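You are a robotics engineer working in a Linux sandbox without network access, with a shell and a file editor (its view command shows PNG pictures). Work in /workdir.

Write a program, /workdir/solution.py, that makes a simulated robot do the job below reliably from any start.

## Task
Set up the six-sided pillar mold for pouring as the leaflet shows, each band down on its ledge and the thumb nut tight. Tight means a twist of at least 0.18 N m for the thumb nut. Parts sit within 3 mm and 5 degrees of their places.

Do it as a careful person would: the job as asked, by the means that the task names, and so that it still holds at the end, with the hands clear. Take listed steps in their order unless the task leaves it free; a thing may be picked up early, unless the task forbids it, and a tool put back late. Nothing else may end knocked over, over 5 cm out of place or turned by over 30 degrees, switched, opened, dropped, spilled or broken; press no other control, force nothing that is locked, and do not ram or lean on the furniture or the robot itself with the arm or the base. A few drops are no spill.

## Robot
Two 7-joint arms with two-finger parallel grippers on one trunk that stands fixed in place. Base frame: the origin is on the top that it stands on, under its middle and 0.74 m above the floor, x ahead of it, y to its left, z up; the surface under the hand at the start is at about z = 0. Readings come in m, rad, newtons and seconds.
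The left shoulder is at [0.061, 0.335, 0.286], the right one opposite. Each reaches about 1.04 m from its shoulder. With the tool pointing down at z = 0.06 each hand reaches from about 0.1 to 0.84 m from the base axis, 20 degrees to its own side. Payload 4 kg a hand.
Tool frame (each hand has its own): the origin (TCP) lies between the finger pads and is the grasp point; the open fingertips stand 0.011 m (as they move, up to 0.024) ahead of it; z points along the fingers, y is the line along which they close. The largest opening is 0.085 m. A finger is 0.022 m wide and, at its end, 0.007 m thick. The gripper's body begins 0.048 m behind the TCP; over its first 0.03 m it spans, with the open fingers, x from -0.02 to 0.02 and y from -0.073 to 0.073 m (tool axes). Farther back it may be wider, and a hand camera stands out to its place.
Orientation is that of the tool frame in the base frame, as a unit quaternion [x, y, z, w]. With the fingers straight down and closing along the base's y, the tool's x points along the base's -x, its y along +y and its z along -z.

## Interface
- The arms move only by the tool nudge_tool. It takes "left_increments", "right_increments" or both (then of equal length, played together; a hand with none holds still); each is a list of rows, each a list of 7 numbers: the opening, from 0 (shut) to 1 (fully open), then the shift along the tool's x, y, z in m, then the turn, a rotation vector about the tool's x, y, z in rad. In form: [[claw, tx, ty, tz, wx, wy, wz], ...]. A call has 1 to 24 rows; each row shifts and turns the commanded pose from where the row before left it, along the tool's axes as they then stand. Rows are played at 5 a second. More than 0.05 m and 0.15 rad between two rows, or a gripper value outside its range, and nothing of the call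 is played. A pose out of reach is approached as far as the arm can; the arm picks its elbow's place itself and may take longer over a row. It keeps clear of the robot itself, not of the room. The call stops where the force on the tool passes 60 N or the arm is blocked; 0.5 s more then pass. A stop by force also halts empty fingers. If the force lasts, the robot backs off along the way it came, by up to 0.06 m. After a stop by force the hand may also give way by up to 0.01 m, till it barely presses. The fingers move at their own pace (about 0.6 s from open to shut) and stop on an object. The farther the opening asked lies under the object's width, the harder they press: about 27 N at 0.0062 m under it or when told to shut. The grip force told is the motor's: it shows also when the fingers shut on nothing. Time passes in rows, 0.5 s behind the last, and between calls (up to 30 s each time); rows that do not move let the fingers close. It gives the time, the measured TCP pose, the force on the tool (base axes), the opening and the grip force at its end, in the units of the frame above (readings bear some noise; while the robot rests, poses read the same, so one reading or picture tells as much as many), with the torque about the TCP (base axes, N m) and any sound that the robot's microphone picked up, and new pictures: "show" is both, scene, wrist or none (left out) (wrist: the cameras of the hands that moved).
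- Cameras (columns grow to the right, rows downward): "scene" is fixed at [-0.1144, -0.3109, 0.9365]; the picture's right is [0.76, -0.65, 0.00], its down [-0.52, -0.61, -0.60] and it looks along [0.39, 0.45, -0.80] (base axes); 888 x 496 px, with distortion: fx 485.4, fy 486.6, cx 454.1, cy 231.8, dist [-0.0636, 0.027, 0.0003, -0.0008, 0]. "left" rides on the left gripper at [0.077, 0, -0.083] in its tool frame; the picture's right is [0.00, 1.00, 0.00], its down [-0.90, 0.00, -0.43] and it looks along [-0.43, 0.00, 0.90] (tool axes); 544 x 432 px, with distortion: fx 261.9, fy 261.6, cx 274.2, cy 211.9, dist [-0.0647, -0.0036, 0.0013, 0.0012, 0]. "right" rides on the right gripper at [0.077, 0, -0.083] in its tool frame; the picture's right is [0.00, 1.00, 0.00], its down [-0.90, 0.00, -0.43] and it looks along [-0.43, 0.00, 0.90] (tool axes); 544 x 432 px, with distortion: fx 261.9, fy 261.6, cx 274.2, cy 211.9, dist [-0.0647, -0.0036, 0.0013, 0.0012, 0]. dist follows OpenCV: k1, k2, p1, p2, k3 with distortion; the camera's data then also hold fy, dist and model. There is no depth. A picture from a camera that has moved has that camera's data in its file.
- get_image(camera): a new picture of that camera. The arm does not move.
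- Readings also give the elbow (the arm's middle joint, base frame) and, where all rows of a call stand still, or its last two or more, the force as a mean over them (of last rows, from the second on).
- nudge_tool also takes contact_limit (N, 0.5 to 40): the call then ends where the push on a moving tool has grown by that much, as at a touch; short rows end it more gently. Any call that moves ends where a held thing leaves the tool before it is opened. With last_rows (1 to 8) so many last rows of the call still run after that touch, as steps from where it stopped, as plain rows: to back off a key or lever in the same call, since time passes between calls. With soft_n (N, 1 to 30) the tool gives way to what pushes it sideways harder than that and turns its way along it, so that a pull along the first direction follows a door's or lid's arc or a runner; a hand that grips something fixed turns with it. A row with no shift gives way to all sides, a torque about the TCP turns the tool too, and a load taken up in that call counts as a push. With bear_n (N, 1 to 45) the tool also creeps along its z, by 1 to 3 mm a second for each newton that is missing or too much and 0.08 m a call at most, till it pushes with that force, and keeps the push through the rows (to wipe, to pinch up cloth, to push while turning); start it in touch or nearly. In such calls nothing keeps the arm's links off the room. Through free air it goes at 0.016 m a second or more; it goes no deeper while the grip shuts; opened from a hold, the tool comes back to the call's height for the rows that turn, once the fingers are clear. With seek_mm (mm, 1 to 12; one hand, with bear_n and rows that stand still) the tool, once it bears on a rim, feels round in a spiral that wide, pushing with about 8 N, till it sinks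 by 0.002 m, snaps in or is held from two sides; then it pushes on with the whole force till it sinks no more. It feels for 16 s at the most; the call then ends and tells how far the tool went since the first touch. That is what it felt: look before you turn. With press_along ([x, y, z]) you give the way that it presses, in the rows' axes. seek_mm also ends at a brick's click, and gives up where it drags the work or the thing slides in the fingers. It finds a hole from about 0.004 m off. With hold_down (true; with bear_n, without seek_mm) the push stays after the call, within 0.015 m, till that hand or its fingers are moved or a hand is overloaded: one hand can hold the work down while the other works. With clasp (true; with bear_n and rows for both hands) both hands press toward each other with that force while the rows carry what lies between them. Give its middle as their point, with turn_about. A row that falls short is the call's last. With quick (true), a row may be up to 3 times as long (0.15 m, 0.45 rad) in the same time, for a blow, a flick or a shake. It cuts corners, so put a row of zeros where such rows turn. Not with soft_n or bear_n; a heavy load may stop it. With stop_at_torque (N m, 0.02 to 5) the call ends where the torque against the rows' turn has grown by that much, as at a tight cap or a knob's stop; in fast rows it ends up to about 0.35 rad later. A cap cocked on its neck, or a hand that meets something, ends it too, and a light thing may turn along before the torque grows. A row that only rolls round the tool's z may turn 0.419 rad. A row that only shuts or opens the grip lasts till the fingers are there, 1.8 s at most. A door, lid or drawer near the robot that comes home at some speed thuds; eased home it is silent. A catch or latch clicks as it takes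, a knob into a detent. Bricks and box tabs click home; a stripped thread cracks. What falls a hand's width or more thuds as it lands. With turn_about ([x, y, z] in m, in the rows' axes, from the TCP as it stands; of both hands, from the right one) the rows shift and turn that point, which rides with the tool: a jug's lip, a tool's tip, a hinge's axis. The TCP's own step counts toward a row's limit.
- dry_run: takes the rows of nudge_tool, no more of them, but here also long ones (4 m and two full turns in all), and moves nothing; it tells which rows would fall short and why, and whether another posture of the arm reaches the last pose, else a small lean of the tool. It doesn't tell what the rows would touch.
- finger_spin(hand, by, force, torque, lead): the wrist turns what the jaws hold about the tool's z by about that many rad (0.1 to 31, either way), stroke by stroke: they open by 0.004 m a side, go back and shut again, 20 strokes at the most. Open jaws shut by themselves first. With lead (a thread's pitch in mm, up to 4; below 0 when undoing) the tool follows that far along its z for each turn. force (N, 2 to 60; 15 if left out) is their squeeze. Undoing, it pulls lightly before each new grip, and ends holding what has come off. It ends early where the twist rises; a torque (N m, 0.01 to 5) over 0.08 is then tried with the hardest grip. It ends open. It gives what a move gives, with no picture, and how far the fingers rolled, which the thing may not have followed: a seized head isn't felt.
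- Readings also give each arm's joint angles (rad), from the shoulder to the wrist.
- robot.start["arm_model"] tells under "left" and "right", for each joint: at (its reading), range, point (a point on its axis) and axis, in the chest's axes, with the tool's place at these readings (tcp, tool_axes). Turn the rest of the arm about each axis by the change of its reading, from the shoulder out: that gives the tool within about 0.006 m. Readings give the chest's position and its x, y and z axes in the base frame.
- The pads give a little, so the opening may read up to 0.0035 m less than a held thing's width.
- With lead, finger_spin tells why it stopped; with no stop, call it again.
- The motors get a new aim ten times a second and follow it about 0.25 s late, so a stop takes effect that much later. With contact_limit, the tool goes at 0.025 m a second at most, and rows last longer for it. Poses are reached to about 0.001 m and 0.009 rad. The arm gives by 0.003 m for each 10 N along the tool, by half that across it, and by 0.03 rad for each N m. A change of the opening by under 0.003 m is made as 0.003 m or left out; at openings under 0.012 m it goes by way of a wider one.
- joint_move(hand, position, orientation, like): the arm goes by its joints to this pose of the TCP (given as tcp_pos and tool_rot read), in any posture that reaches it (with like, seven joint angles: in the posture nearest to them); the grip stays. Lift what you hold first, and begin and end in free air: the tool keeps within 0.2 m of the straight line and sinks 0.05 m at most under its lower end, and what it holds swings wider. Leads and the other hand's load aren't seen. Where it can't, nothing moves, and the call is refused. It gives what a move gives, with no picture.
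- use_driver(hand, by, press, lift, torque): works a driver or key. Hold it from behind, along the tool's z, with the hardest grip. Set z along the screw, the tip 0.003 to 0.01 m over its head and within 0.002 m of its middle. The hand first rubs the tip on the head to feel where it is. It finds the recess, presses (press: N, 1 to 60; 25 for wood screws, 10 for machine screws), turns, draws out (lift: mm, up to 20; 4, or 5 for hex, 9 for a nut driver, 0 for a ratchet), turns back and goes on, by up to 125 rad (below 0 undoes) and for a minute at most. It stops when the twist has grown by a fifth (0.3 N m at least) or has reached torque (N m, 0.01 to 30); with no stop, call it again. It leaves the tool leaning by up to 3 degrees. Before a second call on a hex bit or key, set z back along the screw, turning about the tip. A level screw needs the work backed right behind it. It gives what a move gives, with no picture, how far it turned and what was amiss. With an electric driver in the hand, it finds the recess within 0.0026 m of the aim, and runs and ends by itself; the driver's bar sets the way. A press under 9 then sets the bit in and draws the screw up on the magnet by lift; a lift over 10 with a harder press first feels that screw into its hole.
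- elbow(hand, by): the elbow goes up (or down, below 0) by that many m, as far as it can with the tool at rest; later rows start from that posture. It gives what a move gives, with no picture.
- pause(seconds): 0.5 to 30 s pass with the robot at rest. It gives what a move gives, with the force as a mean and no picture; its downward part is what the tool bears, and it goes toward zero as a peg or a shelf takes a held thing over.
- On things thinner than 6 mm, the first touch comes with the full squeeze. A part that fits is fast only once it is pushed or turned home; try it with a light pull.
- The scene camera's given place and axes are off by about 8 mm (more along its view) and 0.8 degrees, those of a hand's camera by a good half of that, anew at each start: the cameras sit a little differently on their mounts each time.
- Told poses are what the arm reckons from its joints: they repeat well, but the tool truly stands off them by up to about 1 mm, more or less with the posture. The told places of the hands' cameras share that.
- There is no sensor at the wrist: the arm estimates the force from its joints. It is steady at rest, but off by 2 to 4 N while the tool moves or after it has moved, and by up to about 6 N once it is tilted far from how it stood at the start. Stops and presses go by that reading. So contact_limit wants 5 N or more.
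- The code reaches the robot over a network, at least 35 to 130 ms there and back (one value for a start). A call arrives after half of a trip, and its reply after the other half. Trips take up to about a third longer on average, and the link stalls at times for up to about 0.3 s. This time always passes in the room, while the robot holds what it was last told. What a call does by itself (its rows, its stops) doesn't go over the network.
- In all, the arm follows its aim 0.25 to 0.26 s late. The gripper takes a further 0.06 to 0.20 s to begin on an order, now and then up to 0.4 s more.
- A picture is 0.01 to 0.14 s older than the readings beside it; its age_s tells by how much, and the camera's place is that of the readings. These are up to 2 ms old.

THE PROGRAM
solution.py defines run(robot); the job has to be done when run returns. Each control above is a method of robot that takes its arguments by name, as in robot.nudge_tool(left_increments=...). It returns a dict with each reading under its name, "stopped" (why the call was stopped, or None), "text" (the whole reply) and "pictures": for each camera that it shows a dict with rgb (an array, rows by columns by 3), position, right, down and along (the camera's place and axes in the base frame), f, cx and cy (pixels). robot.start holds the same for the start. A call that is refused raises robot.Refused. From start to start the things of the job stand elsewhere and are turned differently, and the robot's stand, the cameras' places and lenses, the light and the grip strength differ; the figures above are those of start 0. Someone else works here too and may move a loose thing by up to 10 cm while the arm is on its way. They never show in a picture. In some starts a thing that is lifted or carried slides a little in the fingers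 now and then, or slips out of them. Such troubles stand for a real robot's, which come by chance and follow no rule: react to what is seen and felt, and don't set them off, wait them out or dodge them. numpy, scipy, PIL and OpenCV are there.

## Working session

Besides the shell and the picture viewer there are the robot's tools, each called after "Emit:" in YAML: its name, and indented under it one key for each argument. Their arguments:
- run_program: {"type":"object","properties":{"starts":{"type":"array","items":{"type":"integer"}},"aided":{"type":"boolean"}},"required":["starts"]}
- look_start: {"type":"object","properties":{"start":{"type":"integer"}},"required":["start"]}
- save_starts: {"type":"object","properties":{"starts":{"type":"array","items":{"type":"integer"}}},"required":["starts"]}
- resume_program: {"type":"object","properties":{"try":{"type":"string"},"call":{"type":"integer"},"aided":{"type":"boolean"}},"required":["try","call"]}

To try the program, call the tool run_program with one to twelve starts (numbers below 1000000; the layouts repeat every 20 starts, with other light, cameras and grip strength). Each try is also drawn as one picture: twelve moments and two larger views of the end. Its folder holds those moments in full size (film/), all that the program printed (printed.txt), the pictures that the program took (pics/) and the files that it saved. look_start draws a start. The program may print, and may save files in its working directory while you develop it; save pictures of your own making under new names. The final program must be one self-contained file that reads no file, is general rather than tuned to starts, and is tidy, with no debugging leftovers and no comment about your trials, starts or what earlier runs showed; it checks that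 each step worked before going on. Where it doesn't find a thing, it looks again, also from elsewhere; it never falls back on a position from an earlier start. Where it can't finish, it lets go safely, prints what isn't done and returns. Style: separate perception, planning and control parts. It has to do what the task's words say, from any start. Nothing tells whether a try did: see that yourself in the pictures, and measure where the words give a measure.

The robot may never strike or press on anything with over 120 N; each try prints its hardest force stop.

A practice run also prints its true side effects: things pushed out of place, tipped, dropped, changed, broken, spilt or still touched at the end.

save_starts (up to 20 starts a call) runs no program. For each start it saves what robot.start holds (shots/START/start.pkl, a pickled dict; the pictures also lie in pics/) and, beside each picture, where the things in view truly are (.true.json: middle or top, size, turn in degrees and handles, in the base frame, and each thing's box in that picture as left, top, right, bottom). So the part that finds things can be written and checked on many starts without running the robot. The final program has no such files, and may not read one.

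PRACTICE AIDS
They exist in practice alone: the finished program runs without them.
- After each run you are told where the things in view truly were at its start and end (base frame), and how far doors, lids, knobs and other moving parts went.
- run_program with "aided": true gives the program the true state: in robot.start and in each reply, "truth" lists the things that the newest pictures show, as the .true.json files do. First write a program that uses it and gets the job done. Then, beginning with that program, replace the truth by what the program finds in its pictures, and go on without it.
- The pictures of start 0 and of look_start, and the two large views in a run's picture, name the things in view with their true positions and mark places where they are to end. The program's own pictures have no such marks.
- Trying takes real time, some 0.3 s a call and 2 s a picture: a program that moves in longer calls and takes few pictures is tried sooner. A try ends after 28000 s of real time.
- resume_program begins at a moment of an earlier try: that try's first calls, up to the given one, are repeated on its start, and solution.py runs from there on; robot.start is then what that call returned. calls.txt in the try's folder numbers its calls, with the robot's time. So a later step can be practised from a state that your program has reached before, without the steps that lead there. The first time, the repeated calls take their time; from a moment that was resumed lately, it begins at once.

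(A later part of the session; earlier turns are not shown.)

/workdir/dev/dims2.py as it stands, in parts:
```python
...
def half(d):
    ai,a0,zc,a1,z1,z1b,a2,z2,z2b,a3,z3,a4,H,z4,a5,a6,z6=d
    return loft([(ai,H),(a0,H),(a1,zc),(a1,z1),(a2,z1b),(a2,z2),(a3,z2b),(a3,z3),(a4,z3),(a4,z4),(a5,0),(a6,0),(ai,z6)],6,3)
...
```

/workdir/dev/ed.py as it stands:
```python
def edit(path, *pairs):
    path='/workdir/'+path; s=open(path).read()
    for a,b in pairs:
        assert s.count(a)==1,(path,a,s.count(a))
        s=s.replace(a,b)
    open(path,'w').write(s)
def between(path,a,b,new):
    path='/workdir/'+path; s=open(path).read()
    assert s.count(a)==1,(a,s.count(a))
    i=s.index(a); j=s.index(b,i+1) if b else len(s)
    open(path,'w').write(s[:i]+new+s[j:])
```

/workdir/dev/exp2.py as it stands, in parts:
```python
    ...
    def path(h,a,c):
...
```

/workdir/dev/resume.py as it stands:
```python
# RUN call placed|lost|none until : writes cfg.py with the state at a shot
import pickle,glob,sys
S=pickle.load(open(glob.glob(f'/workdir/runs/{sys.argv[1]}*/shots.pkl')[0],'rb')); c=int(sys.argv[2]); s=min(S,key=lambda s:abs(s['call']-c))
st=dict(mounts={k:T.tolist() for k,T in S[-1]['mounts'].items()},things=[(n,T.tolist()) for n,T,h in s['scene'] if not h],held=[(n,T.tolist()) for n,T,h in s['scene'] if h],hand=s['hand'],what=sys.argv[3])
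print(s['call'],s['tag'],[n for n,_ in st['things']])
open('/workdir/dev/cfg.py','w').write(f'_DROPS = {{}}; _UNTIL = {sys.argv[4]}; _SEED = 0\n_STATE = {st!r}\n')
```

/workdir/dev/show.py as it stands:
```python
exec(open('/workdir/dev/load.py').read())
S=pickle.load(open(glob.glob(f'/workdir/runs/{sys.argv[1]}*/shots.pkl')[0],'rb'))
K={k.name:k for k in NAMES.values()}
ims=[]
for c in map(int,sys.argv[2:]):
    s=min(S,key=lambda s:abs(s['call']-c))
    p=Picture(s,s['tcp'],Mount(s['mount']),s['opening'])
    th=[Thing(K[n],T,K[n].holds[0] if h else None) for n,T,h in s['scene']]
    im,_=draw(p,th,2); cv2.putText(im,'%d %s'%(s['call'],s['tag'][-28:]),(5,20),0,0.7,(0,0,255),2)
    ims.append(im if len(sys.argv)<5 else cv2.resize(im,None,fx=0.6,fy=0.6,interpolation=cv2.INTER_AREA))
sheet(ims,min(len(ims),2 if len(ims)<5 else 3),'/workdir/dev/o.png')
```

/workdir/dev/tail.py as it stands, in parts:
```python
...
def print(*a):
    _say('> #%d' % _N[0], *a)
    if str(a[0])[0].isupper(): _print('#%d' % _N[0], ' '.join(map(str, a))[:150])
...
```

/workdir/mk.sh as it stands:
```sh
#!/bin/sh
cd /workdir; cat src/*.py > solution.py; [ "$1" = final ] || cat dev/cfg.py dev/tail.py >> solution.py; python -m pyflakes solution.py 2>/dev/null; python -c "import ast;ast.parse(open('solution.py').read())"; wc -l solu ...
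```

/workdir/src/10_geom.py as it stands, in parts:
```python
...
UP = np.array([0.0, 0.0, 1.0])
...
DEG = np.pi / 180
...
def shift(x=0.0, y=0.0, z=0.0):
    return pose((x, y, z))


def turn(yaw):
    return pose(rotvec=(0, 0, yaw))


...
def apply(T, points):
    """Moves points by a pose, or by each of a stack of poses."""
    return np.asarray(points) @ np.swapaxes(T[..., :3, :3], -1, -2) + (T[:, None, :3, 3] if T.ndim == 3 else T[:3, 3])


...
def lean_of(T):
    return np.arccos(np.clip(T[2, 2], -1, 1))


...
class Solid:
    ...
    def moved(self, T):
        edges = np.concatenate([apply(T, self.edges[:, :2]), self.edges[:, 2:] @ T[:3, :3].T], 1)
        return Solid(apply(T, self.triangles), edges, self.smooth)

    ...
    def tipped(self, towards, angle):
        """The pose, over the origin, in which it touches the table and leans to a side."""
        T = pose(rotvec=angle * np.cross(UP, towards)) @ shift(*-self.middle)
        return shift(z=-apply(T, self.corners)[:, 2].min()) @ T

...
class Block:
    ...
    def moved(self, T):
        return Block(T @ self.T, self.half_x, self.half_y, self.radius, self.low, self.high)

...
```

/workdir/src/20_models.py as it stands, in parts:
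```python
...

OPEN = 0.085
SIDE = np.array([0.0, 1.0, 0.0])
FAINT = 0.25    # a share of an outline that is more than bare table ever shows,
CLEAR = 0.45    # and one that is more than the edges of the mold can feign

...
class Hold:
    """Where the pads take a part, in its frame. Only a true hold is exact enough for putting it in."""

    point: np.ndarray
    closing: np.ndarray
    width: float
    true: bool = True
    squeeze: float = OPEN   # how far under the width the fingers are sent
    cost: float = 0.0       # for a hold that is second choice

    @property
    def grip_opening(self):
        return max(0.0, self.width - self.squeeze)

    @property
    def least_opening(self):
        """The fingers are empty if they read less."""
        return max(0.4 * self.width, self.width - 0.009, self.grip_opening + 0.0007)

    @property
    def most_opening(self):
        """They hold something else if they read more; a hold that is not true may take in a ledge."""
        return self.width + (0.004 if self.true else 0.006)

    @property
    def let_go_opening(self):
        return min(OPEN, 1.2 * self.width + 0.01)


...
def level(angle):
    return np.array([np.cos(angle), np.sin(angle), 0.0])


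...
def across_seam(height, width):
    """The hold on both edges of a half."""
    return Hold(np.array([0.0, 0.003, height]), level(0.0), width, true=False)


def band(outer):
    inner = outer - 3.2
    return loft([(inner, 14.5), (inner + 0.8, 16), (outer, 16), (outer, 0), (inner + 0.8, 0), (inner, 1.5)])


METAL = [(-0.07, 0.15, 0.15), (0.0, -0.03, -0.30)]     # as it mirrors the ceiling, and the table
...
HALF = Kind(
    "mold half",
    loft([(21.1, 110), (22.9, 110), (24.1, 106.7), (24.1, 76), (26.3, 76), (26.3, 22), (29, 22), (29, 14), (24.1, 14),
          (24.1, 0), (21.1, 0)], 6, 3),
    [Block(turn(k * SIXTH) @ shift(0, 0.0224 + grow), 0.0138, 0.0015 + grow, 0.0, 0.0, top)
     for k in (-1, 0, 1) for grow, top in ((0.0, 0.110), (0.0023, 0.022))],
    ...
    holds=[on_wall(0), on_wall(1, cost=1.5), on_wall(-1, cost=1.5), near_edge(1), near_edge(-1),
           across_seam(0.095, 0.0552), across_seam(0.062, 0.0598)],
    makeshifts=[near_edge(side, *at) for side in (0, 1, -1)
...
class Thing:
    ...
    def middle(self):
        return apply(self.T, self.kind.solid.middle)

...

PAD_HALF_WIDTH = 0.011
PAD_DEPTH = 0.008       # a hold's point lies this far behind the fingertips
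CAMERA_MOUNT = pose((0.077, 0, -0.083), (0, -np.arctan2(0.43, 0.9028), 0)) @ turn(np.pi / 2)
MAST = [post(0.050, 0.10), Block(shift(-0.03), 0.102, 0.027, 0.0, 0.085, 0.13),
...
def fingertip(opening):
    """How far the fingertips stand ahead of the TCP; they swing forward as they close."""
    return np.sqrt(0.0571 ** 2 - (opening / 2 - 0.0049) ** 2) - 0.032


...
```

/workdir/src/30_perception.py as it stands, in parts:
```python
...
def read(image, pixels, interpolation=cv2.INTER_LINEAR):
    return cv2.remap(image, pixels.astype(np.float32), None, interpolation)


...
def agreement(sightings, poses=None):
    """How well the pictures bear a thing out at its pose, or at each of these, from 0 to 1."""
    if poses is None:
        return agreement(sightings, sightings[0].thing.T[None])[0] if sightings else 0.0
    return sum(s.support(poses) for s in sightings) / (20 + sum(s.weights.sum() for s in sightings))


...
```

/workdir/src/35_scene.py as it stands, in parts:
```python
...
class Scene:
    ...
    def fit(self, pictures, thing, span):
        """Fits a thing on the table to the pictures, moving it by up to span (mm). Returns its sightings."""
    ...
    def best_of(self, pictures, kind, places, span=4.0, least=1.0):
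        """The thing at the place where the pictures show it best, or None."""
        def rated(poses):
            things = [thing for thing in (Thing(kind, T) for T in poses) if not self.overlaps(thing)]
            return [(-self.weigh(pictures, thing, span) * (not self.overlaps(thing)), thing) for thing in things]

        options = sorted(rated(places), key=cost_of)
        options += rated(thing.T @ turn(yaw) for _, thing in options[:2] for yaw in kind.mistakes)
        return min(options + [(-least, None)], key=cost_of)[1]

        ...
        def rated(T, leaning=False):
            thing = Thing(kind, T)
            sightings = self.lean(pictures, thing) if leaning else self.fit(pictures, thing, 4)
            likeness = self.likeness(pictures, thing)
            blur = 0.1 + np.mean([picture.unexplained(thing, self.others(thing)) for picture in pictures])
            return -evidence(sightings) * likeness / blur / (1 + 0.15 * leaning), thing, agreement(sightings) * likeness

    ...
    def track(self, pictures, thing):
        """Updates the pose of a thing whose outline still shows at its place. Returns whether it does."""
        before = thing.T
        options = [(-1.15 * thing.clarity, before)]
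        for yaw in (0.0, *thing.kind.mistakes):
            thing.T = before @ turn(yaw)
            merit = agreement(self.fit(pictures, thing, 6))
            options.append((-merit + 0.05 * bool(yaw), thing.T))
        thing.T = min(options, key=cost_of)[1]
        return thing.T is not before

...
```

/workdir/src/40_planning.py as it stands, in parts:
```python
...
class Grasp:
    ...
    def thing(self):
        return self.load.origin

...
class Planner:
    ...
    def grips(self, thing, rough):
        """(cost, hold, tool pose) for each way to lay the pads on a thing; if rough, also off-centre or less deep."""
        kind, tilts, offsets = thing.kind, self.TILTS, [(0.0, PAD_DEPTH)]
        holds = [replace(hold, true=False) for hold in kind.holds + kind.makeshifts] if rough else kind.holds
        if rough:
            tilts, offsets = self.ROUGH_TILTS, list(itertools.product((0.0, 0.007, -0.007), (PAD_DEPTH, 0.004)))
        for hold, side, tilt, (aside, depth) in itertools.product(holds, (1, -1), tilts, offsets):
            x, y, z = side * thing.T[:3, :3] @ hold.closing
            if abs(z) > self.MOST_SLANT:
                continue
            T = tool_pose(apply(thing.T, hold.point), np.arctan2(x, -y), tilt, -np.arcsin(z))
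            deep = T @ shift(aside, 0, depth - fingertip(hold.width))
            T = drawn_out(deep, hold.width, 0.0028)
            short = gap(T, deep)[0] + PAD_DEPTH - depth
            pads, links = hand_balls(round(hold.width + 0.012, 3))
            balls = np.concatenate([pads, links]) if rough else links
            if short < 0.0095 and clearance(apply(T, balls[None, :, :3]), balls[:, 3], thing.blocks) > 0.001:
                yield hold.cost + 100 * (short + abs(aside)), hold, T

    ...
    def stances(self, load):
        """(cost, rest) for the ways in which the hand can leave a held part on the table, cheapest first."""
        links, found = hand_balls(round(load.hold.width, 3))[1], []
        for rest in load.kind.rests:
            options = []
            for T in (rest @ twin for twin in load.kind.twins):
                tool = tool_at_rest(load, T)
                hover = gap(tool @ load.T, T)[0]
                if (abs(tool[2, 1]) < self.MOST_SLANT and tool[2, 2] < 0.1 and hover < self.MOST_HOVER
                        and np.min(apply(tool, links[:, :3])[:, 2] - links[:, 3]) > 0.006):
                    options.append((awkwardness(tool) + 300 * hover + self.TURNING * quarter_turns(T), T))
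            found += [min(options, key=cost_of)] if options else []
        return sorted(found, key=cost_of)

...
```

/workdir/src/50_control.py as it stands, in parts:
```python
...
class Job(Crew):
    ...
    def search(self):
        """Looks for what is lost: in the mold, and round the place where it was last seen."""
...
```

```bash
cd /workdir; export OMP_NUM_THREADS=1; ./mk.sh final; python - <<'E'
import glob,re,collections
C=collections.Counter(); seen=set()
for f in sorted(glob.glob('runs/*/log.txt')):
    L=open(f).read().split('\n'); armed=False
    for l in L:
        if 'mold half is not in the hand' in l or 'a half has come out' in l: armed=True
        m=re.search(r'found mold half [23] .*?\[\(array\(\[(.*?)\]\), (\d+)\)',l)
        if m and armed:
            p=[float(x) for x in m[1].split(',')]; key=(f.split('start')[1][:3],round(p[0],2),round(p[1],2))
            if key not in seen: seen.add(key); C[(round(p[2],3) if 85<int(m[2])<97 else None,int(m[2]) if 85<int(m[2])<97 else int(m[2])//20*20)]+=1
            armed=False
print(sorted(C.items(),key=str),sum(C.values()))
E
cat src/10_geom.py | sed -n 95,249p
```

```text
2396 solution.py
[((0.013, 93), 25), ((0.015, 90), 1), ((0.02, 93), 1), ((0.023, 92), 1), ((None, 0), 14), ((None, 100), 2)] 44

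def blend(A, B, t):
    T = A @ pose(rotvec=t * rotvec_of(A[:3, :3].T @ B[:3, :3]))
    T[:3, 3] = (1 - t) * A[:3, 3] + t * B[:3, 3]
    return T


def line(A, B, step=0.04, turn_step=0.13):
    """Evenly spaced poses from just after A up to B."""
    distance, angle = gap(A, B)
    count = max(1, int(np.ceil(max(distance / step, angle / turn_step))))
    return [blend(A, B, (i + 1) / count) for i in range(count)]


class Solid:
    """A faceted shape: triangles that hide things, and edges that show in pictures.

    An edge is a row of (start, end, normal of one face, normal of the other). Sharp edges
    show whenever one of their faces does; smooth ones only as outline.
    """

    def __init__(self, triangles=(), edges=(), smooth=()):
        self.triangles = np.reshape(triangles, (-1, 3, 3))
        self.edges = np.reshape(edges, (-1, 4, 3))
        self.smooth = np.asarray(smooth, bool)

    @property
    def middle(self):
        return (self.triangles.min(axis=(0, 1)) + self.triangles.max(axis=(0, 1))) / 2

    @property
    def size(self):
        return norm(np.ptp(self.triangles, axis=(0, 1)))

    @cached_property
    def corners(self):
        points = self.triangles.reshape(-1, 3)
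        return points[ConvexHull(points).vertices]

    def __add__(self, other):
        return Solid(np.concatenate([self.triangles, other.triangles]),
                     np.concatenate([self.edges, other.edges]),
                     np.concatenate([self.smooth, other.smooth]))

    def moved(self, T):
        edges = np.concatenate([apply(T, self.edges[:, :2]), self.edges[:, 2:] @ T[:3, :3].T], 1)
        return Solid(apply(T, self.triangles), edges, self.smooth)

    def sample(self, spacing):
        """Points along the edges, and the edge of each."""
        counts = np.ceil(norm(self.edges[:, 1] - self.edges[:, 0]) / spacing).astype(int)
        index = np.repeat(np.arange(len(counts)), counts)
        along = (np.arange(len(index)) - (np.cumsum(counts) - counts)[index] + 0.5) / counts[index]
        start, end = self.edges[index, 0], self.edges[index, 1]
        return start + along[:, None] * (end - start), index

    def lying(self, down):
        """The pose, over the origin, in which it lies on the face of its hull that looks about this way."""
        faces = ConvexHull(self.corners).equations
        depths = -(faces[:, :3] @ self.middle + faces[:, 3])
        face = np.argmax(faces[:, :3] @ down / depths)
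        normal = faces[face, :3]
        axis = np.cross(normal, -UP) if abs(normal[2]) < 0.999 else np.array([1.0, 0.0, 0.0])
        return pose((0, 0, depths[face]), unit(axis) * np.arccos(np.clip(-normal[2], -1, 1))) @ shift(*-self.middle)

    def tipped(self, towards, angle):
        """The pose, over the origin, in which it touches the table and leans to a side."""
        T = pose(rotvec=angle * np.cross(UP, towards)) @ shift(*-self.middle)
        return shift(z=-apply(T, self.corners)[:, 2].min()) @ T

    def plain(self):
        """The same shape as a mere occluder."""
        return Solid(self.triangles)


def loft(profile_mm, sides=6, count=None):
    """Sweeps a closed (apothem, height) profile round z, clockwise seen with the axis at left."""
    profile = np.array(profile_mm, float) * MM
    count = count or sides
    angles = 2 * np.pi / sides * np.arange(count + 1)
    stretch = 1 / np.cos(np.pi / sides) if sides <= 8 else 1.0
    ring = [np.stack([r * stretch * np.cos(angles), r * stretch * np.sin(angles), np.full(count + 1, z)], 1)
            for r, z in profile]

    def normal(i, k):
        dr, dz = profile[(i + 1) % len(profile)] - profile[i % len(profile)]
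        a = 2 * np.pi / sides * (k + 0.5)
        return unit([-dz * np.cos(a), -dz * np.sin(a), dr])

    triangles, edges, smooth = [], [], []
    for i, (r, z) in enumerate(profile):
        j = (i + 1) % len(profile)
        if r == 0 and profile[j, 0] == 0:
            continue
        for k in range(count):
            if r > 0:
                triangles.append([ring[i][k], ring[j][k], ring[i][k + 1]])
                edges.append([ring[i][k], ring[i][k + 1], normal(i - 1, k), normal(i, k)])
                smooth.append(False)
            if profile[j, 0] > 0:
                triangles.append([ring[j][k], ring[j][k + 1], ring[i][k + 1]])
        for k in range(count + (count < sides)):
            faces = [normal(i, k - 1), normal(i, k)]
            if count < sides and k in (0, count):
                faces[k > 0] = np.array([0.0, -1.0, 0.0])
            elif z == profile[j, 1]:
                continue
            edges.append([ring[i][k], ring[j][k], *faces])
            smooth.append(sides > 8)
    return Solid(triangles, edges, smooth)


def slab(low, high):
    """A box between two corners."""
    low, high = np.array(low, float), np.array(high, float)
    cube = loft([(0, 500), (500, 500), (500, -500), (0, -500)], 4).moved(turn(np.pi / 4))
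    cube.triangles = cube.triangles * (high - low) + (high + low) / 2
    cube.edges[:, :2] = cube.edges[:, :2] * (high - low) + (high + low) / 2
    return cube


@dataclass
class Block:
    """An obstacle: a rectangle grown by a radius, between two heights along its own z."""

    T: np.ndarray
    half_x: float
    half_y: float
    radius: float
    low: float
    high: float

    def moved(self, T):
        return Block(T @ self.T, self.half_x, self.half_y, self.radius, self.low, self.high)

    def distance(self, points):
        local = (points - self.T[:3, 3]) @ self.T[:3, :3]
        x, y = np.abs(local[..., 0]) - self.half_x, np.abs(local[..., 1]) - self.half_y
        side = np.hypot(np.maximum(x, 0), np.maximum(y, 0)) + np.minimum(np.maximum(x, y), 0) - self.radius
        end = np.maximum(self.low - local[..., 2], local[..., 2] - self.high)
        return np.hypot(np.maximum(side, 0), np.maximum(end, 0)) + np.minimum(np.maximum(side, end), 0)


def post(radius, high, low=0.0, x=0.0, y=0.0):
    return Block(shift(x, y), 0.0, 0.0, radius, low, high)


def rod(start, end, radius):
    """A block round the line between two points."""
    span = np.asarray(end) - start
    length = norm(span)
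    aim = unit(np.cross(UP, span)) * np.arccos(span[2] / length)
    return Block(pose(start, aim), 0.0, 0.0, radius, -radius, length + radius)
```

```bash
cd /workdir; cat src/*.py | cmp - solution.py && echo "solution.py is the clean build"; diff -r src dev/old/src_059 && echo same as run 059
```

```text
solution.py is the clean build
same as run 059
```

Emit:
run_program:
  starts: [339,340,341,342,343,344]

```text
start 339: the program ran to its end; ended at 934 s after 423 calls; force stops 0; side effects: none; picture: runs/061_start339/film.png
truly, at the start (base frame, m): mold foot middle [0.376, -0.031, 0.015], turned 71.0 degrees; wick pin middle [0.162, -0.216, 0.064], turned -99.0 degrees; mold seal middle [0.541, 0.02, 0.012], turned -71.0 degrees; mold half middle [0.123, -0.02, 0.055], turned -165.0 degrees; mold half middle [0.093, 0.071, 0.055], turned 109.0 degrees; wide band middle [0.511, -0.225, 0.008], turned -36.0 degrees; narrow band middle [0.635, -0.134, 0.008], turned -15.0 degrees; centering cap middle [0.635, -0.235, 0.008], turned 166.0 degrees; thumb nut middle [0.737, 0.043, 0.01], turned 104.0 degrees; leaflet middle [0.393, 0.214, 0.133], turned 5.0 degrees; fall candle middle [0.476, 0.585, 0.084], turned 0.0 degrees
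truly, at the end (base frame, m): mold foot middle [0.376, -0.031, 0.015], turned 71.0 degrees; mold half middle [0.365, -0.04, 0.075], turned 130.0 degrees; mold half middle [0.387, -0.022, 0.075], turned -50.0 degrees; wide band middle [0.376, -0.032, 0.05], turned 71.0 degrees; narrow band middle [0.376, -0.032, 0.104], turned 70.0 degrees; centering cap middle [0.376, -0.031, 0.127], turned -110.0 degrees; thumb nut middle [0.376, -0.031, 0.145], turned 10.0 degrees; fall candle middle [0.334, 0.587, 0.084], turned -6.0 degrees; pillar candle middle [0.34, 0.79, 0.196], turned -50.0 degrees; pillar candle middle [0.23, 0.79, 0.211], turned 114.0 degrees; fall candle middle [0.476, 0.585, 0.084], turned 0.0 degrees; pillar candle middle [0.45, 0.79, 0.181], turned -130.0 degrees; fall candle middle [0.192, 0.585, 0.084], turned 9.0 degrees; display riser middle [0.405, 0.79, 0.088], turned 0.0 degrees; fall candle middle [0.618, 0.585, 0.084], turned 7.0 degrees
Twist on the nut: 0.29 N m.
The mold is set up.

start 340: the program ran to its end; ended at 763 s after 364 calls; force stops 0; side effects: none; picture: runs/061_start340/film.png
truly, at the start (base frame, m): mold foot middle [0.355, 0.058, 0.015], turned -83.0 degrees; wick pin middle [0.26, 0.389, 0.064], turned -117.0 degrees; mold seal middle [0.364, 0.416, 0.012], turned -113.0 degrees; mold half middle [0.145, 0.212, 0.055], turned -168.0 degrees; mold half middle [0.332, 0.236, 0.055], turned 65.0 degrees; wide band middle [0.161, 0.138, 0.008], turned 0.0 degrees; narrow band middle [0.239, -0.21, 0.008], turned -7.0 degrees; centering cap middle [0.37, -0.274, 0.008], turned -147.0 degrees; thumb nut middle [0.191, 0.053, 0.01], turned -136.0 degrees; leaflet middle [0.591, 0.079,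 0.133], turned -99.0 degrees
truly, at the end (base frame, m): mold foot middle [0.355, 0.058, 0.015], turned -83.0 degrees; wick pin middle [0.355, 0.058, 0.078], turned 154.0 degrees; mold half middle [0.349, 0.045, 0.075], turned 156.0 degrees; mold half middle [0.361, 0.071, 0.075], turned -24.0 degrees; wide band middle [0.355, 0.058, 0.05], turned 35.0 degrees; narrow band middle [0.355, 0.057, 0.104], turned 95.0 degrees; centering cap middle [0.355, 0.058, 0.127], turned 155.0 degrees; thumb nut middle [0.355, 0.058, 0.145], turned 108.0 degrees
Twist on the nut: 0.56 N m.
The mold is set up.

start 341: the program ran to its end; ended at 788 s after 376 calls; force stops 0; side effects: none; picture: runs/061_start341/film.png
truly, at the start (base frame, m): mold foot middle [0.243, 0.049, 0.015], turned -91.0 degrees; wick pin middle [0.383, -0.028, 0.064], turned -15.0 degrees; mold seal middle [0.053, 0.129, 0.012], turned -61.0 degrees; mold half middle [0.248, 0.209, 0.055], turned 72.0 degrees; mold half middle [0.37, 0.198, 0.055], turned -52.0 degrees; wide band middle [0.119, -0.216, 0.008], turned 29.0 degrees; narrow band middle [0.108, -0.052, 0.008], turned -166.0 degrees; centering cap middle [0.4, -0.131, 0.008], turned -26.0 degrees; thumb nut middle [0.331, -0.267, 0.01], turned 137.0 degrees; leaflet middle [0.564, 0.053, 0.133], turned -87.0 degrees; fall candle middle [0.885, 0.208, 0.084], turned -81.0 degrees; fall candle middle [0.888, 0.35, 0.084], turned -98.0 degrees
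truly, at the end (base frame, m): mold foot middle [0.243, 0.049, 0.015], turned -91.0 degrees; wick pin middle [0.243, 0.049, 0.078], turned -34.0 degrees; mold half middle [0.249, 0.036, 0.075], turned -152.0 degrees; mold half middle [0.236, 0.061, 0.075], turned 28.0 degrees; wide band middle [0.243, 0.049, 0.05], turned -92.0 degrees; narrow band middle [0.242, 0.049, 0.104], turned 148.0 degrees; centering cap middle [0.243, 0.048, 0.127], turned 28.0 degrees; thumb nut middle [0.243, 0.049, 0.145], turned -175.0 degrees
Twist on the nut: 0.30 N m.
The mold is set up.

start 342: the program ran to its end; ended at 756 s after 355 calls; force stops 0; side effects: none; picture: runs/061_start342/film.png
truly, at the start (base frame, m): mold foot middle [0.393, 0.024, 0.015], turned -71.0 degrees; wick pin middle [0.404, 0.206, 0.064], turned 93.0 degrees; mold seal middle [0.313, 0.289, 0.012], turned -161.0 degrees; mold half middle [0.262, 0.11, 0.055], turned 84.0 degrees; mold half middle [0.334, 0.446, 0.055], turned 71.0 degrees; wide band middle [0.246, -0.013, 0.008], turned 2.0 degrees; narrow band middle [0.111, -0.028, 0.008], turned -36.0 degrees; centering cap middle [0.474, -0.166, 0.008], turned 177.0 degrees; thumb nut middle [0.151, 0.102, 0.01], turned 83.0 degrees; leaflet middle [0.613, 0.158, 0.133], turned -93.0 degrees
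truly, at the end (base frame, m): mold foot middle [0.393, 0.024, 0.015], turned -72.0 degrees; wick pin middle [0.393, 0.024, 0.078], turned -14.0 degrees; mold half middle [0.379, 0.02, 0.075], turned 107.0 degrees; mold half middle [0.407, 0.028, 0.075], turned -73.0 degrees; wide band middle [0.393, 0.024, 0.05], turned 107.0 degrees; narrow band middle [0.393, 0.024, 0.104], turned -13.0 degrees; centering cap middle [0.393, 0.024, 0.127], turned -133.0 degrees; thumb nut middle [0.393, 0.024, 0.145], turned 31.0 degrees
Twist on the nut: 0.38 N m.
The mold is set up.

start 343: the program ran to its end; ended at 847 s after 395 calls; force stops 0; side effects: none; picture: runs/061_start343/film.png
truly, at the start (base frame, m): mold foot middle [0.394, -0.104, 0.015], turned 76.0 degrees; wick pin middle [0.185, -0.013, 0.064], turned 44.0 degrees; mold seal middle [0.403, 0.112, 0.012], turned -1.0 degrees; mold half middle [0.395, 0.035, 0.055], turned 127.0 degrees; mold half middle [0.217, 0.1, 0.055], turned -159.0 degrees; wide band middle [0.27, -0.354, 0.008], turned -8.0 degrees; narrow band middle [0.299, -0.247, 0.008], turned 98.0 degrees; centering cap middle [0.179, -0.208, 0.008], turned 161.0 degrees; thumb nut middle [0.267, -0.172, 0.01], turned -167.0 degrees; leaflet middle [0.605, -0.046, 0.133], turned -88.0 degrees; fall candle middle [0.927, -0.41, 0.084], turned -86.0 degrees; fall candle middle [0.935, -0.268, 0.084], turned -83.0 degrees
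truly, at the end (base frame, m): mold foot middle [0.394, -0.104, 0.015], turned 76.0 degrees; mold half middle [0.404, -0.094, 0.075], turned -45.0 degrees; mold half middle [0.384, -0.114, 0.075], turned 135.0 degrees; wide band middle [0.394, -0.104, 0.05], turned 14.0 degrees; narrow band middle [0.394, -0.104, 0.104], turned 135.0 degrees; centering cap middle [0.394, -0.104, 0.127], turned 75.0 degrees; thumb nut middle [0.394, -0.104, 0.145], turned -114.0 degrees
Twist on the nut: 0.35 N m.
The mold is set up.

start 344: the program ran to its end; ended at 805 s after 372 calls; force stops 0; side effects: none; picture: runs/061_start344/film.png
truly, at the start (base frame, m): mold foot middle [0.373, 0.02, 0.015], turned 83.0 degrees; wick pin middle [0.155, 0.057, 0.064], turned 76.0 degrees; mold seal middle [0.39, -0.172, 0.012], turned -148.0 degrees; mold half middle [0.163, -0.162, 0.055], turned -125.0 degrees; mold half middle [0.252, -0.077, 0.055], turned 69.0 degrees; wide band middle [0.637, -0.081, 0.008], turned 115.0 degrees; narrow band middle [0.679, -0.205, 0.008], turned -32.0 degrees; centering cap middle [0.629, 0.085, 0.008], turned -73.0 degrees; thumb nut middle [0.723, 0.079, 0.01], turned -23.0 degrees; leaflet middle [0.469, 0.246, 0.133], turned -1.0 degrees
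truly, at the end (base frame, m): mold foot middle [0.373, 0.02, 0.015], turned 83.0 degrees; mold half middle [0.388, 0.018, 0.075], turned -98.0 degrees; mold half middle [0.359, 0.022, 0.075], turned 82.0 degrees; wide band middle [0.373, 0.02, 0.05], turned 83.0 degrees; narrow band middle [0.374, 0.02, 0.104], turned 82.0 degrees; centering cap middle [0.373, 0.019, 0.127], turned -158.0 degrees; thumb nut middle [0.373, 0.02, 0.145], turned 33.0 degrees; pillar candle middle [0.33, 0.79, 0.211], turned 114.0 degrees; fall candle middle [0.292, 0.585, 0.084], turned 9.0 degrees; fall candle middle [0.434, 0.587, 0.084], turned -6.0 degrees; pillar candle middle [0.44, 0.79, 0.196], turned -50.0 degrees; fall candle middle [0.15, 0.588, 0.084], turned -8.0 degrees; fall candle middle [0.576, 0.585, 0.084], turned 0.0 degrees; pillar candle middle [0.55, 0.79, 0.181], turned -130.0 degrees; display riser middle [0.505, 0.79, 0.088], turned 0.0 degrees
Twist on the nut: 0.32 N m.
The mold is set up.
```

```bash
cd /workdir; export OMP_NUM_THREADS=1; cp solution.py dev/old/solution_061.py; python - <<'E'
import sys; sys.path.insert(0,'dev')
from ed import *
edit('src/20_models.py',
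('''    cost: float = 0.0       # for a hold that is second choice
''','''    cost: float = 0.0       # for a hold that is second choice
    facing: np.ndarray = None   # the way that the fingers point, if their tips have to stand flat on the part
    brinks: tuple = ()          # what faces the table when the part is let go, if it is meant to topple
'''),
('''    """The hold on both edges of a half."""
    return Hold(np.array([0.0, 0.003, height]), level(0.0), width, true=False)
''','''    """The hold on both edges of a half."""
    return Hold(np.array([0.0, 0.001, height]), level(0.0), width, true=False)


def across_ledge():
    """The hold that rolls over a half that lies on its seam, where pads would slide off its sloping walls."""
    return Hold(np.array([0.0, 0.0258 + PAD_DEPTH, 0.018]), UP, 0.008, true=False,
                facing=-SIDE, brinks=(level(-15 * DEG), level(195 * DEG)))
'''),
('''across_seam(0.095, 0.0552), across_seam(0.062, 0.0598)],''','''across_seam(0.095, 0.0552), across_seam(0.062, 0.0598), across_ledge()],'''),
('''PAD_HALF_WIDTH = 0.011
PAD_DEPTH = 0.008       # a hold's point lies this far behind the fingertips
CAMERA_MOUNT''','''CAMERA_MOUNT'''),
('''OPEN = 0.085
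''','''OPEN = 0.085
PAD_HALF_WIDTH = 0.011
PAD_DEPTH = 0.008   # a hold's point lies this far behind the fingertips
'''))
edit('src/40_planning.py',
('''            deep = T @ shift(aside, 0, depth - fingertip(hold.width))
''','''            if hold.facing is not None and (rough or T[:3, 2] @ thing.T[:3, :3] @ hold.facing < 0.995):
                continue
            deep = T @ shift(aside, 0, depth - fingertip(hold.width))
'''),
('''        for rest in load.kind.rests:
''','''        for rest in [load.kind.solid.tipped(down, np.pi / 2) for down in load.hold.brinks] or load.kind.rests:
'''))
E
echo '_DROPS = {}; _UNTIL = 9; _SEED = 0; _STATE = None' > dev/cfg.py; ./mk.sh; python dev/t21.py 058_start262 152 'mold half'; ./mk.sh final; sed -n 1,95p src/10_geom.py | grep -n -A6 "def quarter_turns\|def tool_angles\|def tool_pose"
```

```text
2530 solution.py
[('wide band', array([ 0.245, -0.013,  0.008])), ('narrow band', array([ 0.109, -0.028,  0.008])), ('thumb nut', array([0.15 , 0.103, 0.01 ])), ('centering cap', array([ 0.474, -0.167,  0.007])), ('mold half', array([0.15 , 0.243, 0.015]))]
('right', 'mold half', array([0.   , 0.034, 0.018]), False, 0.004, array([32.344,  0.   ,  0.   ]), array([0.17 , 0.211, 0.051])) 1.3930637836456299
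(inf, None) (np.float64(29.832431283482627), array([[-0.183, -0.683, -0.707,  0.399],
       [-0.183, -0.683,  0.707,  0.241],
       [-0.966,  0.259,  0.   ,  0.032],
       [ 0.   ,  0.   ,  0.   ,  1.   ]]))
2406 solution.py
51:def tool_pose(position, yaw, tilt=0.0, roll=0.0):
52-    """Yaw is the camera's side of the hand; tilt leans the hand to that side."""
53-    return pose(position) @ turn(yaw) @ pose(rotvec=(roll, 0, 0)) @ pose(rotvec=(0, tilt, 0)) @ FINGERS_DOWN
54-
55-
56:def tool_angles(T):
57-    """The (yaw, tilt, roll) of tool_pose."""
58-    yaw, roll, tilt = Rotation.from_matrix((T @ FINGERS_DOWN)[:3, :3]).as_euler("ZXY")
59-    return np.array([yaw, tilt, roll])
60-
61-
62-def inverse(T):
--
86:def quarter_turns(T):
87-    """How far a part is from standing upright."""
88-    return round(lean_of(T) / (np.pi / 2))
89-
90-
91-def gap(A, B):
92-    """Distance and angle between two poses."""
```

```bash
cd /workdir; export OMP_NUM_THREADS=1; python dev/resume.py 058_start262 152 none 3; ./mk.sh
```

```text
152 next_move take hover_over look ['leaflet', 'foot', 'wick pin', 'seal', 'mold half', 'wide band', 'narrow band', 'thumb nut', 'centering cap', 'mold half']
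2531 solution.py
```

Emit:
resume_program:
  try: "058_start262"
  call: 672

```text
start 262: the program ran to its end; ended at 3250 s after 333 calls; force stops 0; side effects: none; picture: runs/062_start262/film.png
truly, at the start (base frame, m): mold foot middle [0.393, 0.024, 0.015], turned -71.0 degrees; wick pin middle [0.404, 0.206, 0.064], turned 93.0 degrees; mold seal middle [0.313, 0.289, 0.012], turned -161.0 degrees; mold half middle [0.262, 0.11, 0.055], turned 84.0 degrees; mold half middle [0.334, 0.446, 0.055], turned 71.0 degrees; wide band middle [0.246, -0.013, 0.008], turned 2.0 degrees; narrow band middle [0.111, -0.028, 0.008], turned -36.0 degrees; centering cap middle [0.474, -0.166, 0.008], turned 177.0 degrees; thumb nut middle [0.151, 0.102, 0.01], turned 83.0 degrees; leaflet middle [0.613, 0.158, 0.133], turned -93.0 degrees
truly, at the end (base frame, m): mold foot middle [0.393, 0.024, 0.015], turned -71.0 degrees; wick pin middle [0.393, 0.024, 0.078], turned 168.0 degrees; mold seal middle [0.394, 0.024, 0.029], turned 169.0 degrees; mold half middle [0.383, 0.033, 0.075], turned 50.0 degrees; mold half middle [0.15, 0.243, 0.014], turned -148.0 degrees; wide band middle [0.246, -0.013, 0.008], turned 2.0 degrees; narrow band middle [0.111, -0.028, 0.008], turned -36.0 degrees; centering cap middle [0.474, -0.166, 0.008], turned 177.0 degrees; thumb nut middle [0.151, 0.102, 0.01], turned 83.0 degrees
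#4 Setback: the mold half is out of the hands' reach.
#34 Setback: the right hand did not get to its place.
#35 Setback: the mold half is out of the hands' reach.
#67 Setback: the right hand did not get to its place.
#68 Setback: the mold half is out of the hands' reach.
#95 Setback: the mold half is out of the hands' reach.
#125 Setback: the right hand did not get to its place.
#126 Setback: the mold half is out of the hands' reach.
#159 Setback: the right hand did not get to its place.
#160 Setback: the mold half is out of the hands' reach.
#186 Setback: the mold half is out of the hands' reach.
#216 Setback: the right hand did not get to its place.
#217 Setback: the mold half is out of the hands' reach.
#250 Setback: the right hand did not get to its place.
#251 Setback: the mold half is out of the hands' reach.
#276 Setback: the mold half is out of the hands' reach.
#300 Setback: the mold half is out of the hands' reach.
#330 Setback: the right hand did not get to its place.
#331 Setback: the mold half is out of the hands' reach.
#331 Giving up: the mold half could not be built in.
#333 Not done: mold half, wide band, narrow band, centering cap, thumb nut
```

```bash
cd /workdir; export OMP_NUM_THREADS=1; cp dev/old/solution_061.py solution.py; cut -c1-200 runs/062_start262/log.txt | sed 's/array//g' | head -44; python dev/show.py 062_start262 4 30
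```

```text
   #0 grasp ('right', 'mold half', ([0.   , 0.034, 0.018]), False, 0.004, ([32.,  0.,  0.]), ([0.17 , 0.211, 0.051]))
   #4 grasp None
> #4 Setback: the mold half is out of the hands' reach.
   #8 track foot True [392.8  23.9] -11.7 agr 0.58
   #8 found in mold mold half None
   #18 found mold half 4  [(([0.151, 0.243, 0.015]), 90)]
   #24 found mold half 3  [(([0.151, 0.243, 0.015]), 90)]
   #24 grasp ('right', 'mold half', ([0.   , 0.034, 0.018]), False, 0.004, ([32., -0.,  0.]), ([0.17 , 0.212, 0.051]))
   #27 track mold half True [179.9 196.4] -147.9 agr 0.41
   #28 grip 0.0320 -> 0.0324 F 0.1
   #30 track mold half True [179.3 196.1] 152.1 agr 0.47
   #30 track mold half True [179.5 195.9] 152.1 agr 0.45
> #34 Setback: the right hand did not get to its place.
   #35 grasp None
> #35 Setback: the mold half is out of the hands' reach.
   #40 track foot True [392.9  23.9] -11.9 agr 0.58
   #40 found in mold mold half None
   #51 found mold half 4  [(([0.151, 0.244, 0.015]), 90)]
   #57 found mold half 3  [(([0.15 , 0.243, 0.015]), 90)]
   #57 grasp ('right', 'mold half', ([0.   , 0.034, 0.018]), False, 0.004, ([32.,  0.,  0.]), ([0.17 , 0.212, 0.051]))
   #60 track mold half True [179.7 197. ] -147.7 agr 0.38
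   #61 grip 0.0320 -> 0.0321 F 0.1
   #63 track mold half True [179.8 195.8] 152.2 agr 0.48
   #63 track mold half True [179.8 195.9] 152.2 agr 0.47
> #67 Setback: the right hand did not get to its place.
   #68 grasp None
> #68 Setback: the mold half is out of the hands' reach.
   #74 track foot True [392.9  24.2] -11.8 agr 0.57
   #74 found in mold mold half None
   #85 found mold half 4  [(([0.151, 0.243, 0.015]), 90)]
   #92 found mold half 3  [(([0.151, 0.243, 0.015]), 90)]
   #92 grasp ('right', 'mold half', ([0.   , 0.034, 0.018]), False, 0.004, ([32., -0.,  0.]), ([0.17 , 0.212, 0.051]))
   #95 grasp None
> #95 Setback: the mold half is out of the hands' reach.
   #99 track foot True [392.9  24.1] -11.8 agr 0.56
   #99 found in mold mold half None
   #109 found mold half 4  [(([0.151, 0.243, 0.014]), 90)]
   #115 found mold half 3  [(([0.15 , 0.243, 0.015]), 90)]
   #115 grasp ('right', 'mold half', ([0.   , 0.034, 0.018]), False, 0.004, ([32.,  0.,  0.]), ([0.17 , 0.212, 0.051]))
   #118 track mold half True [179.7 196.3] -147.8 agr 0.38
   #119 grip 0.0320 -> 0.0324 F 0.1
   #121 track mold half True [179.6 195.8] 152.1 agr 0.48
   #121 track mold half True [179.7 195.9] 152.1 agr 0.47
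> #125 Setback: the right hand did not get to its place.
```

View /workdir/dev/o.png

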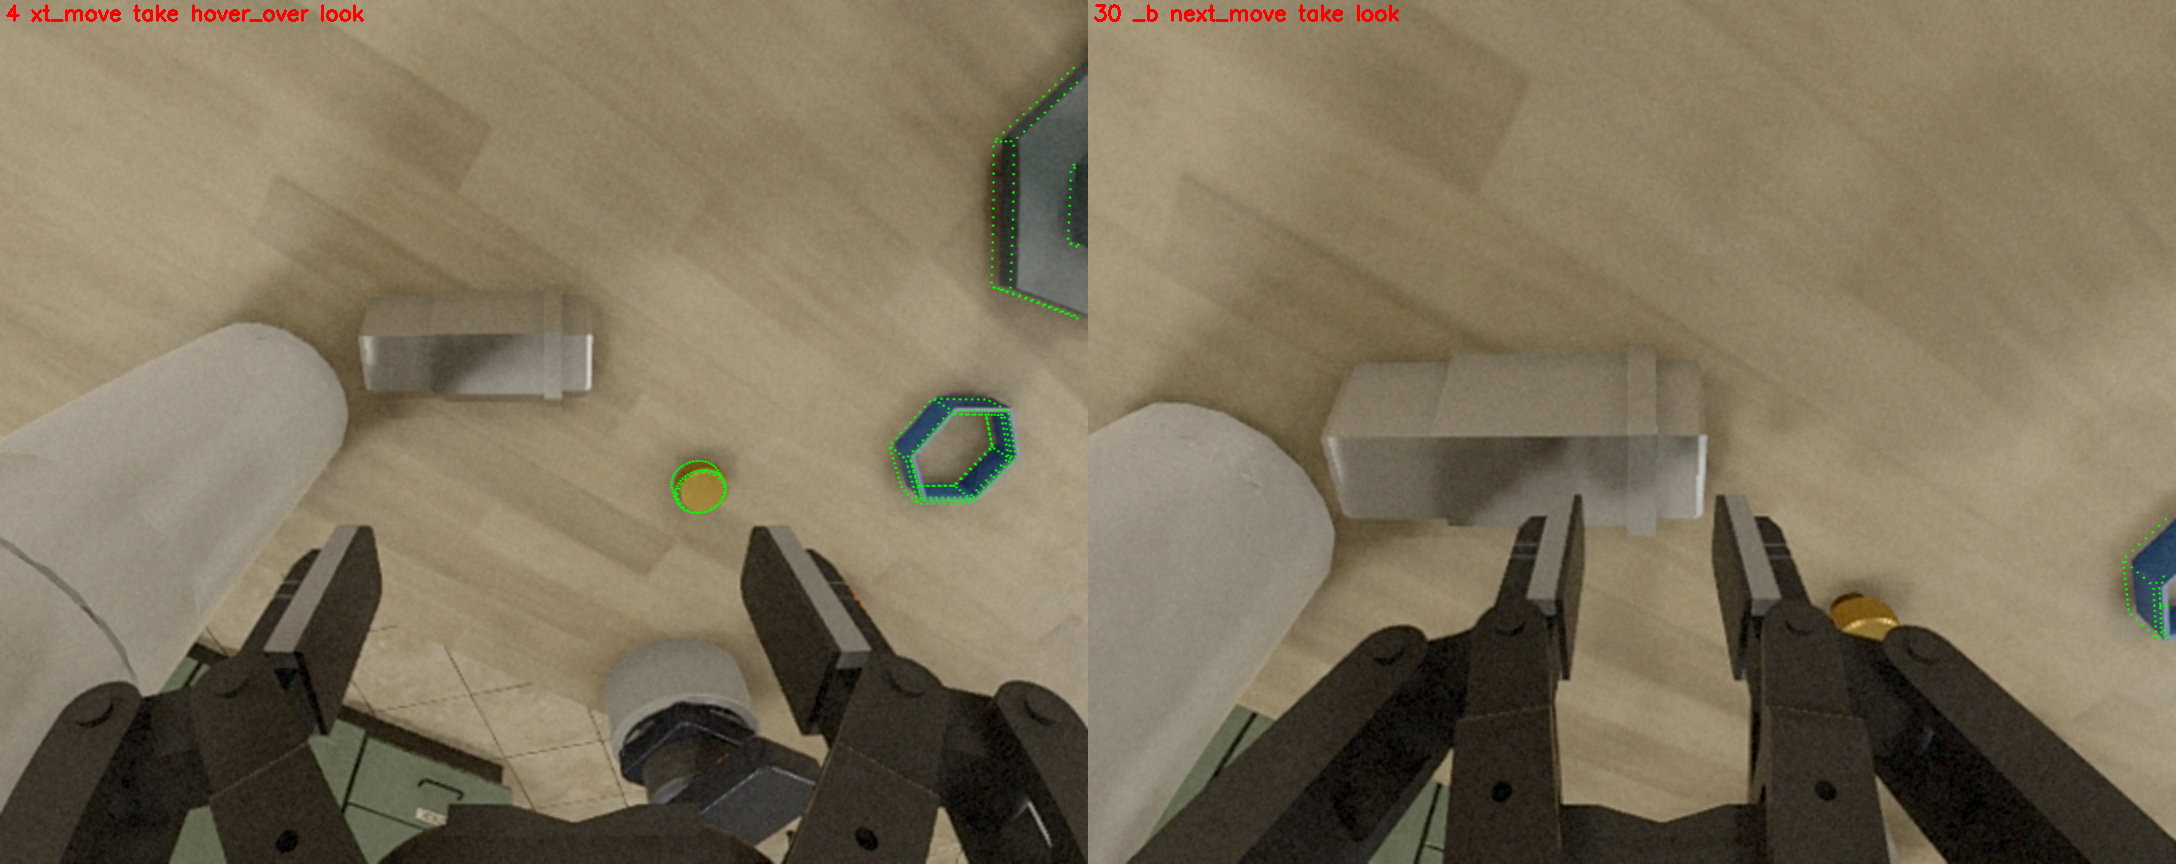

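```bash
cd /workdir; export OMP_NUM_THREADS=1; python - <<'E'
import glob,re
n=0
for f in sorted(glob.glob('runs/0[3-6]*/log.txt')):
    L=open(f).read().split('\n'); lying=False; prev=None
    for i,l in enumerate(L):
        m=re.search(r'found mold half [23] .*?\[\(array\(\[(.*?)\]\), (\d+)\)',l)
        if m: lying=int(m[2])>45; prev=None
        if 'grip 0.0000' in l: lying=False
        m=re.search(r'track mold half True \[(.*?)\] (\S+) agr',l)
        if m and lying:
            y=float(m[2]); n+=1
            if prev is not None and abs((y-prev+180)%360-180)>20: print(f,l,prev)
            prev=y
print(n)
E
python - <<'E'
exec(open('/workdir/dev/load.py').read())
for r in HALF.rests: print(np.round(r[2,:3],2), round(lean_of(r)/DEG), Thing(HALF,r).middle.round(3), [round(apply(r@turn(y),HALF.solid.corners)[:,2].min(),4) for y in HALF.mistakes])
E
```

```text
runs/035_start214/log.txt    #307 track mold half True [352.1  14.2] 150.6 agr 0.67 0.4
runs/035_start214/log.txt    #333 track mold half True [ 530.7 -120.7] -149.6 agr 0.53 150.6
runs/036_start219/log.txt    #231 track mold half True [ 463.6 -230.8] 163.3 agr 0.66 109.2
runs/036_start219/log.txt    #257 track mold half True [561.5   2.2] -60.3 agr 0.70 163.0
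runs/036_start224/log.txt    #453 track mold half True [ 499.2 -119.8] -30.1 agr 0.56 -120.2
runs/036_start224/log.txt    #485 track mold half True [ 185.5 -239.6] -175.7 agr 0.59 -30.1
runs/036_start224/log.txt    #511 track mold half True [ 439.  -149.5] -30.5 agr 0.58 -175.8
runs/036_start225/log.txt    #218 track mold half True [249.2 235.1] 4.1 agr 0.57 -19.4
runs/036_start225/log.txt    #280 track mold half True [349.7   0.2] -29.9 agr 0.60 0.6
runs/062_start262/log.txt    #30 track mold half True [179.3 196.1] 152.1 agr 0.47 -147.9
runs/062_start262/log.txt    #63 track mold half True [179.8 195.8] 152.2 agr 0.48 -147.7
runs/062_start262/log.txt    #121 track mold half True [179.6 195.8] 152.1 agr 0.48 -147.8
runs/062_start262/log.txt    #155 track mold half True [179.9 196. ] 152.2 agr 0.50 -147.9
runs/062_start262/log.txt    #212 track mold half True [179.8 195.9] 152.2 agr 0.47 -147.8
runs/062_start262/log.txt    #246 track mold half True [179.6 195.8] 152.2 agr 0.47 -147.7
runs/062_start262/log.txt    #326 track mold half True [179.5 196.1] 152.3 agr 0.47 -147.8
176
[0. 0. 1.] 0 [0.    0.014 0.055] [np.float64(0.0), np.float64(0.0)]
[-0.   -1.   -0.05] 93 [0.    0.    0.013] [np.float64(-0.0), np.float64(-0.0)]
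[0. 1. 0.] 90 [0.    0.    0.014] [np.float64(-0.029), np.float64(-0.029)]
[-0.86 -0.5  -0.05] 93 [0.   0.   0.02] [np.float64(-0.0), np.float64(-0.0)]
[ 0.86 -0.5  -0.05] 93 [0.   0.   0.02] [np.float64(-0.0), np.float64(-0.0)]
[ 0.  0. -1.] 180 [0.    0.    0.055] [np.float64(0.0), np.float64(0.0)]
```

```bash
cd /workdir; export OMP_NUM_THREADS=1; python - <<'E'
import sys; sys.path.insert(0,'dev')
from ed import *
edit('src/20_models.py',
('''    @property
    def blocks(self):
        return [block.moved(self.T) for block in self.kind.blocks]
''','''    @property
    def blocks(self):
        return [block.moved(self.T) for block in self.kind.blocks]

    @property
    def lookalikes(self):
        """The poses, not sunk into the table, that are easily mistaken for this one."""
        poses = [self.T @ turn(yaw) for yaw in self.kind.mistakes]
        return [T for T in poses if apply(T, self.kind.solid.corners)[:, 2].min() > -0.005]
'''))
edit('src/35_scene.py',
('''        options += rated(thing.T @ turn(yaw) for _, thing in options[:2] for yaw in kind.mistakes)
''','''        options += rated(T for _, thing in options[:2] for T in thing.lookalikes)
'''),
('''        for yaw in (0.0, *thing.kind.mistakes):
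            thing.T = before @ turn(yaw)
            merit = agreement(self.fit(pictures, thing, 6))
            options.append((-merit + 0.05 * bool(yaw), thing.T))
''','''        for T in [before] + thing.lookalikes:
            thing.T = T
            merit = agreement(self.fit(pictures, thing, 6))
            options.append((-merit + 0.05 * (T is not before), thing.T))
'''))
E
python dev/resume.py 058_start262 152 none 3; echo 'Job.SURVEYS = 1; Job.MOVES = 14' >> dev/cfg.py; ./mk.sh
```

```text
152 next_move take hover_over look ['leaflet', 'foot', 'wick pin', 'seal', 'mold half', 'wide band', 'narrow band', 'thumb nut', 'centering cap', 'mold half']
2538 solution.py
```

Emit:
resume_program:
  try: "058_start262"
  call: 672

```text
start 262: the program ran to its end; ended at 2688 s after 256 calls; force stops 0; side effects: none; picture: runs/063_start262/film.png
truly, at the start (base frame, m): mold foot middle [0.393, 0.024, 0.015], turned -71.0 degrees; wick pin middle [0.404, 0.206, 0.064], turned 93.0 degrees; mold seal middle [0.313, 0.289, 0.012], turned -161.0 degrees; mold half middle [0.262, 0.11, 0.055], turned 84.0 degrees; mold half middle [0.334, 0.446, 0.055], turned 71.0 degrees; wide band middle [0.246, -0.013, 0.008], turned 2.0 degrees; narrow band middle [0.111, -0.028, 0.008], turned -36.0 degrees; centering cap middle [0.474, -0.166, 0.008], turned 177.0 degrees; thumb nut middle [0.151, 0.102, 0.01], turned 83.0 degrees; leaflet middle [0.613, 0.158, 0.133], turned -93.0 degrees
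truly, at the end (base frame, m): mold foot middle [0.393, 0.024, 0.015], turned -71.0 degrees; wick pin middle [0.393, 0.024, 0.078], turned 168.0 degrees; mold seal middle [0.394, 0.024, 0.029], turned 169.0 degrees; mold half middle [0.383, 0.033, 0.075], turned 50.0 degrees; mold half middle [0.219, 0.139, 0.014], turned -148.0 degrees; wide band middle [0.246, -0.013, 0.008], turned 2.0 degrees; narrow band middle [0.111, -0.028, 0.008], turned -36.0 degrees; centering cap middle [0.474, -0.166, 0.008], turned 177.0 degrees; thumb nut middle [0.151, 0.102, 0.01], turned 83.0 degrees
#18 Setback: the mold half is not between the fingers as it should be.
#54 Setback: the mold half is not between the fingers as it should be.
#91 Setback: the mold half is not between the fingers as it should be.
#127 Setback: the mold half is not between the fingers as it should be.
#163 Setback: the mold half is not between the fingers as it should be.
#202 Setback: the mold half is not between the fingers as it should be.
#235 Setback: the mold half is not between the fingers as it should be.
#255 Giving up: the mold half could not be built in.
#256 Not done: mold half, wide band, narrow band, centering cap, thumb nut
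```

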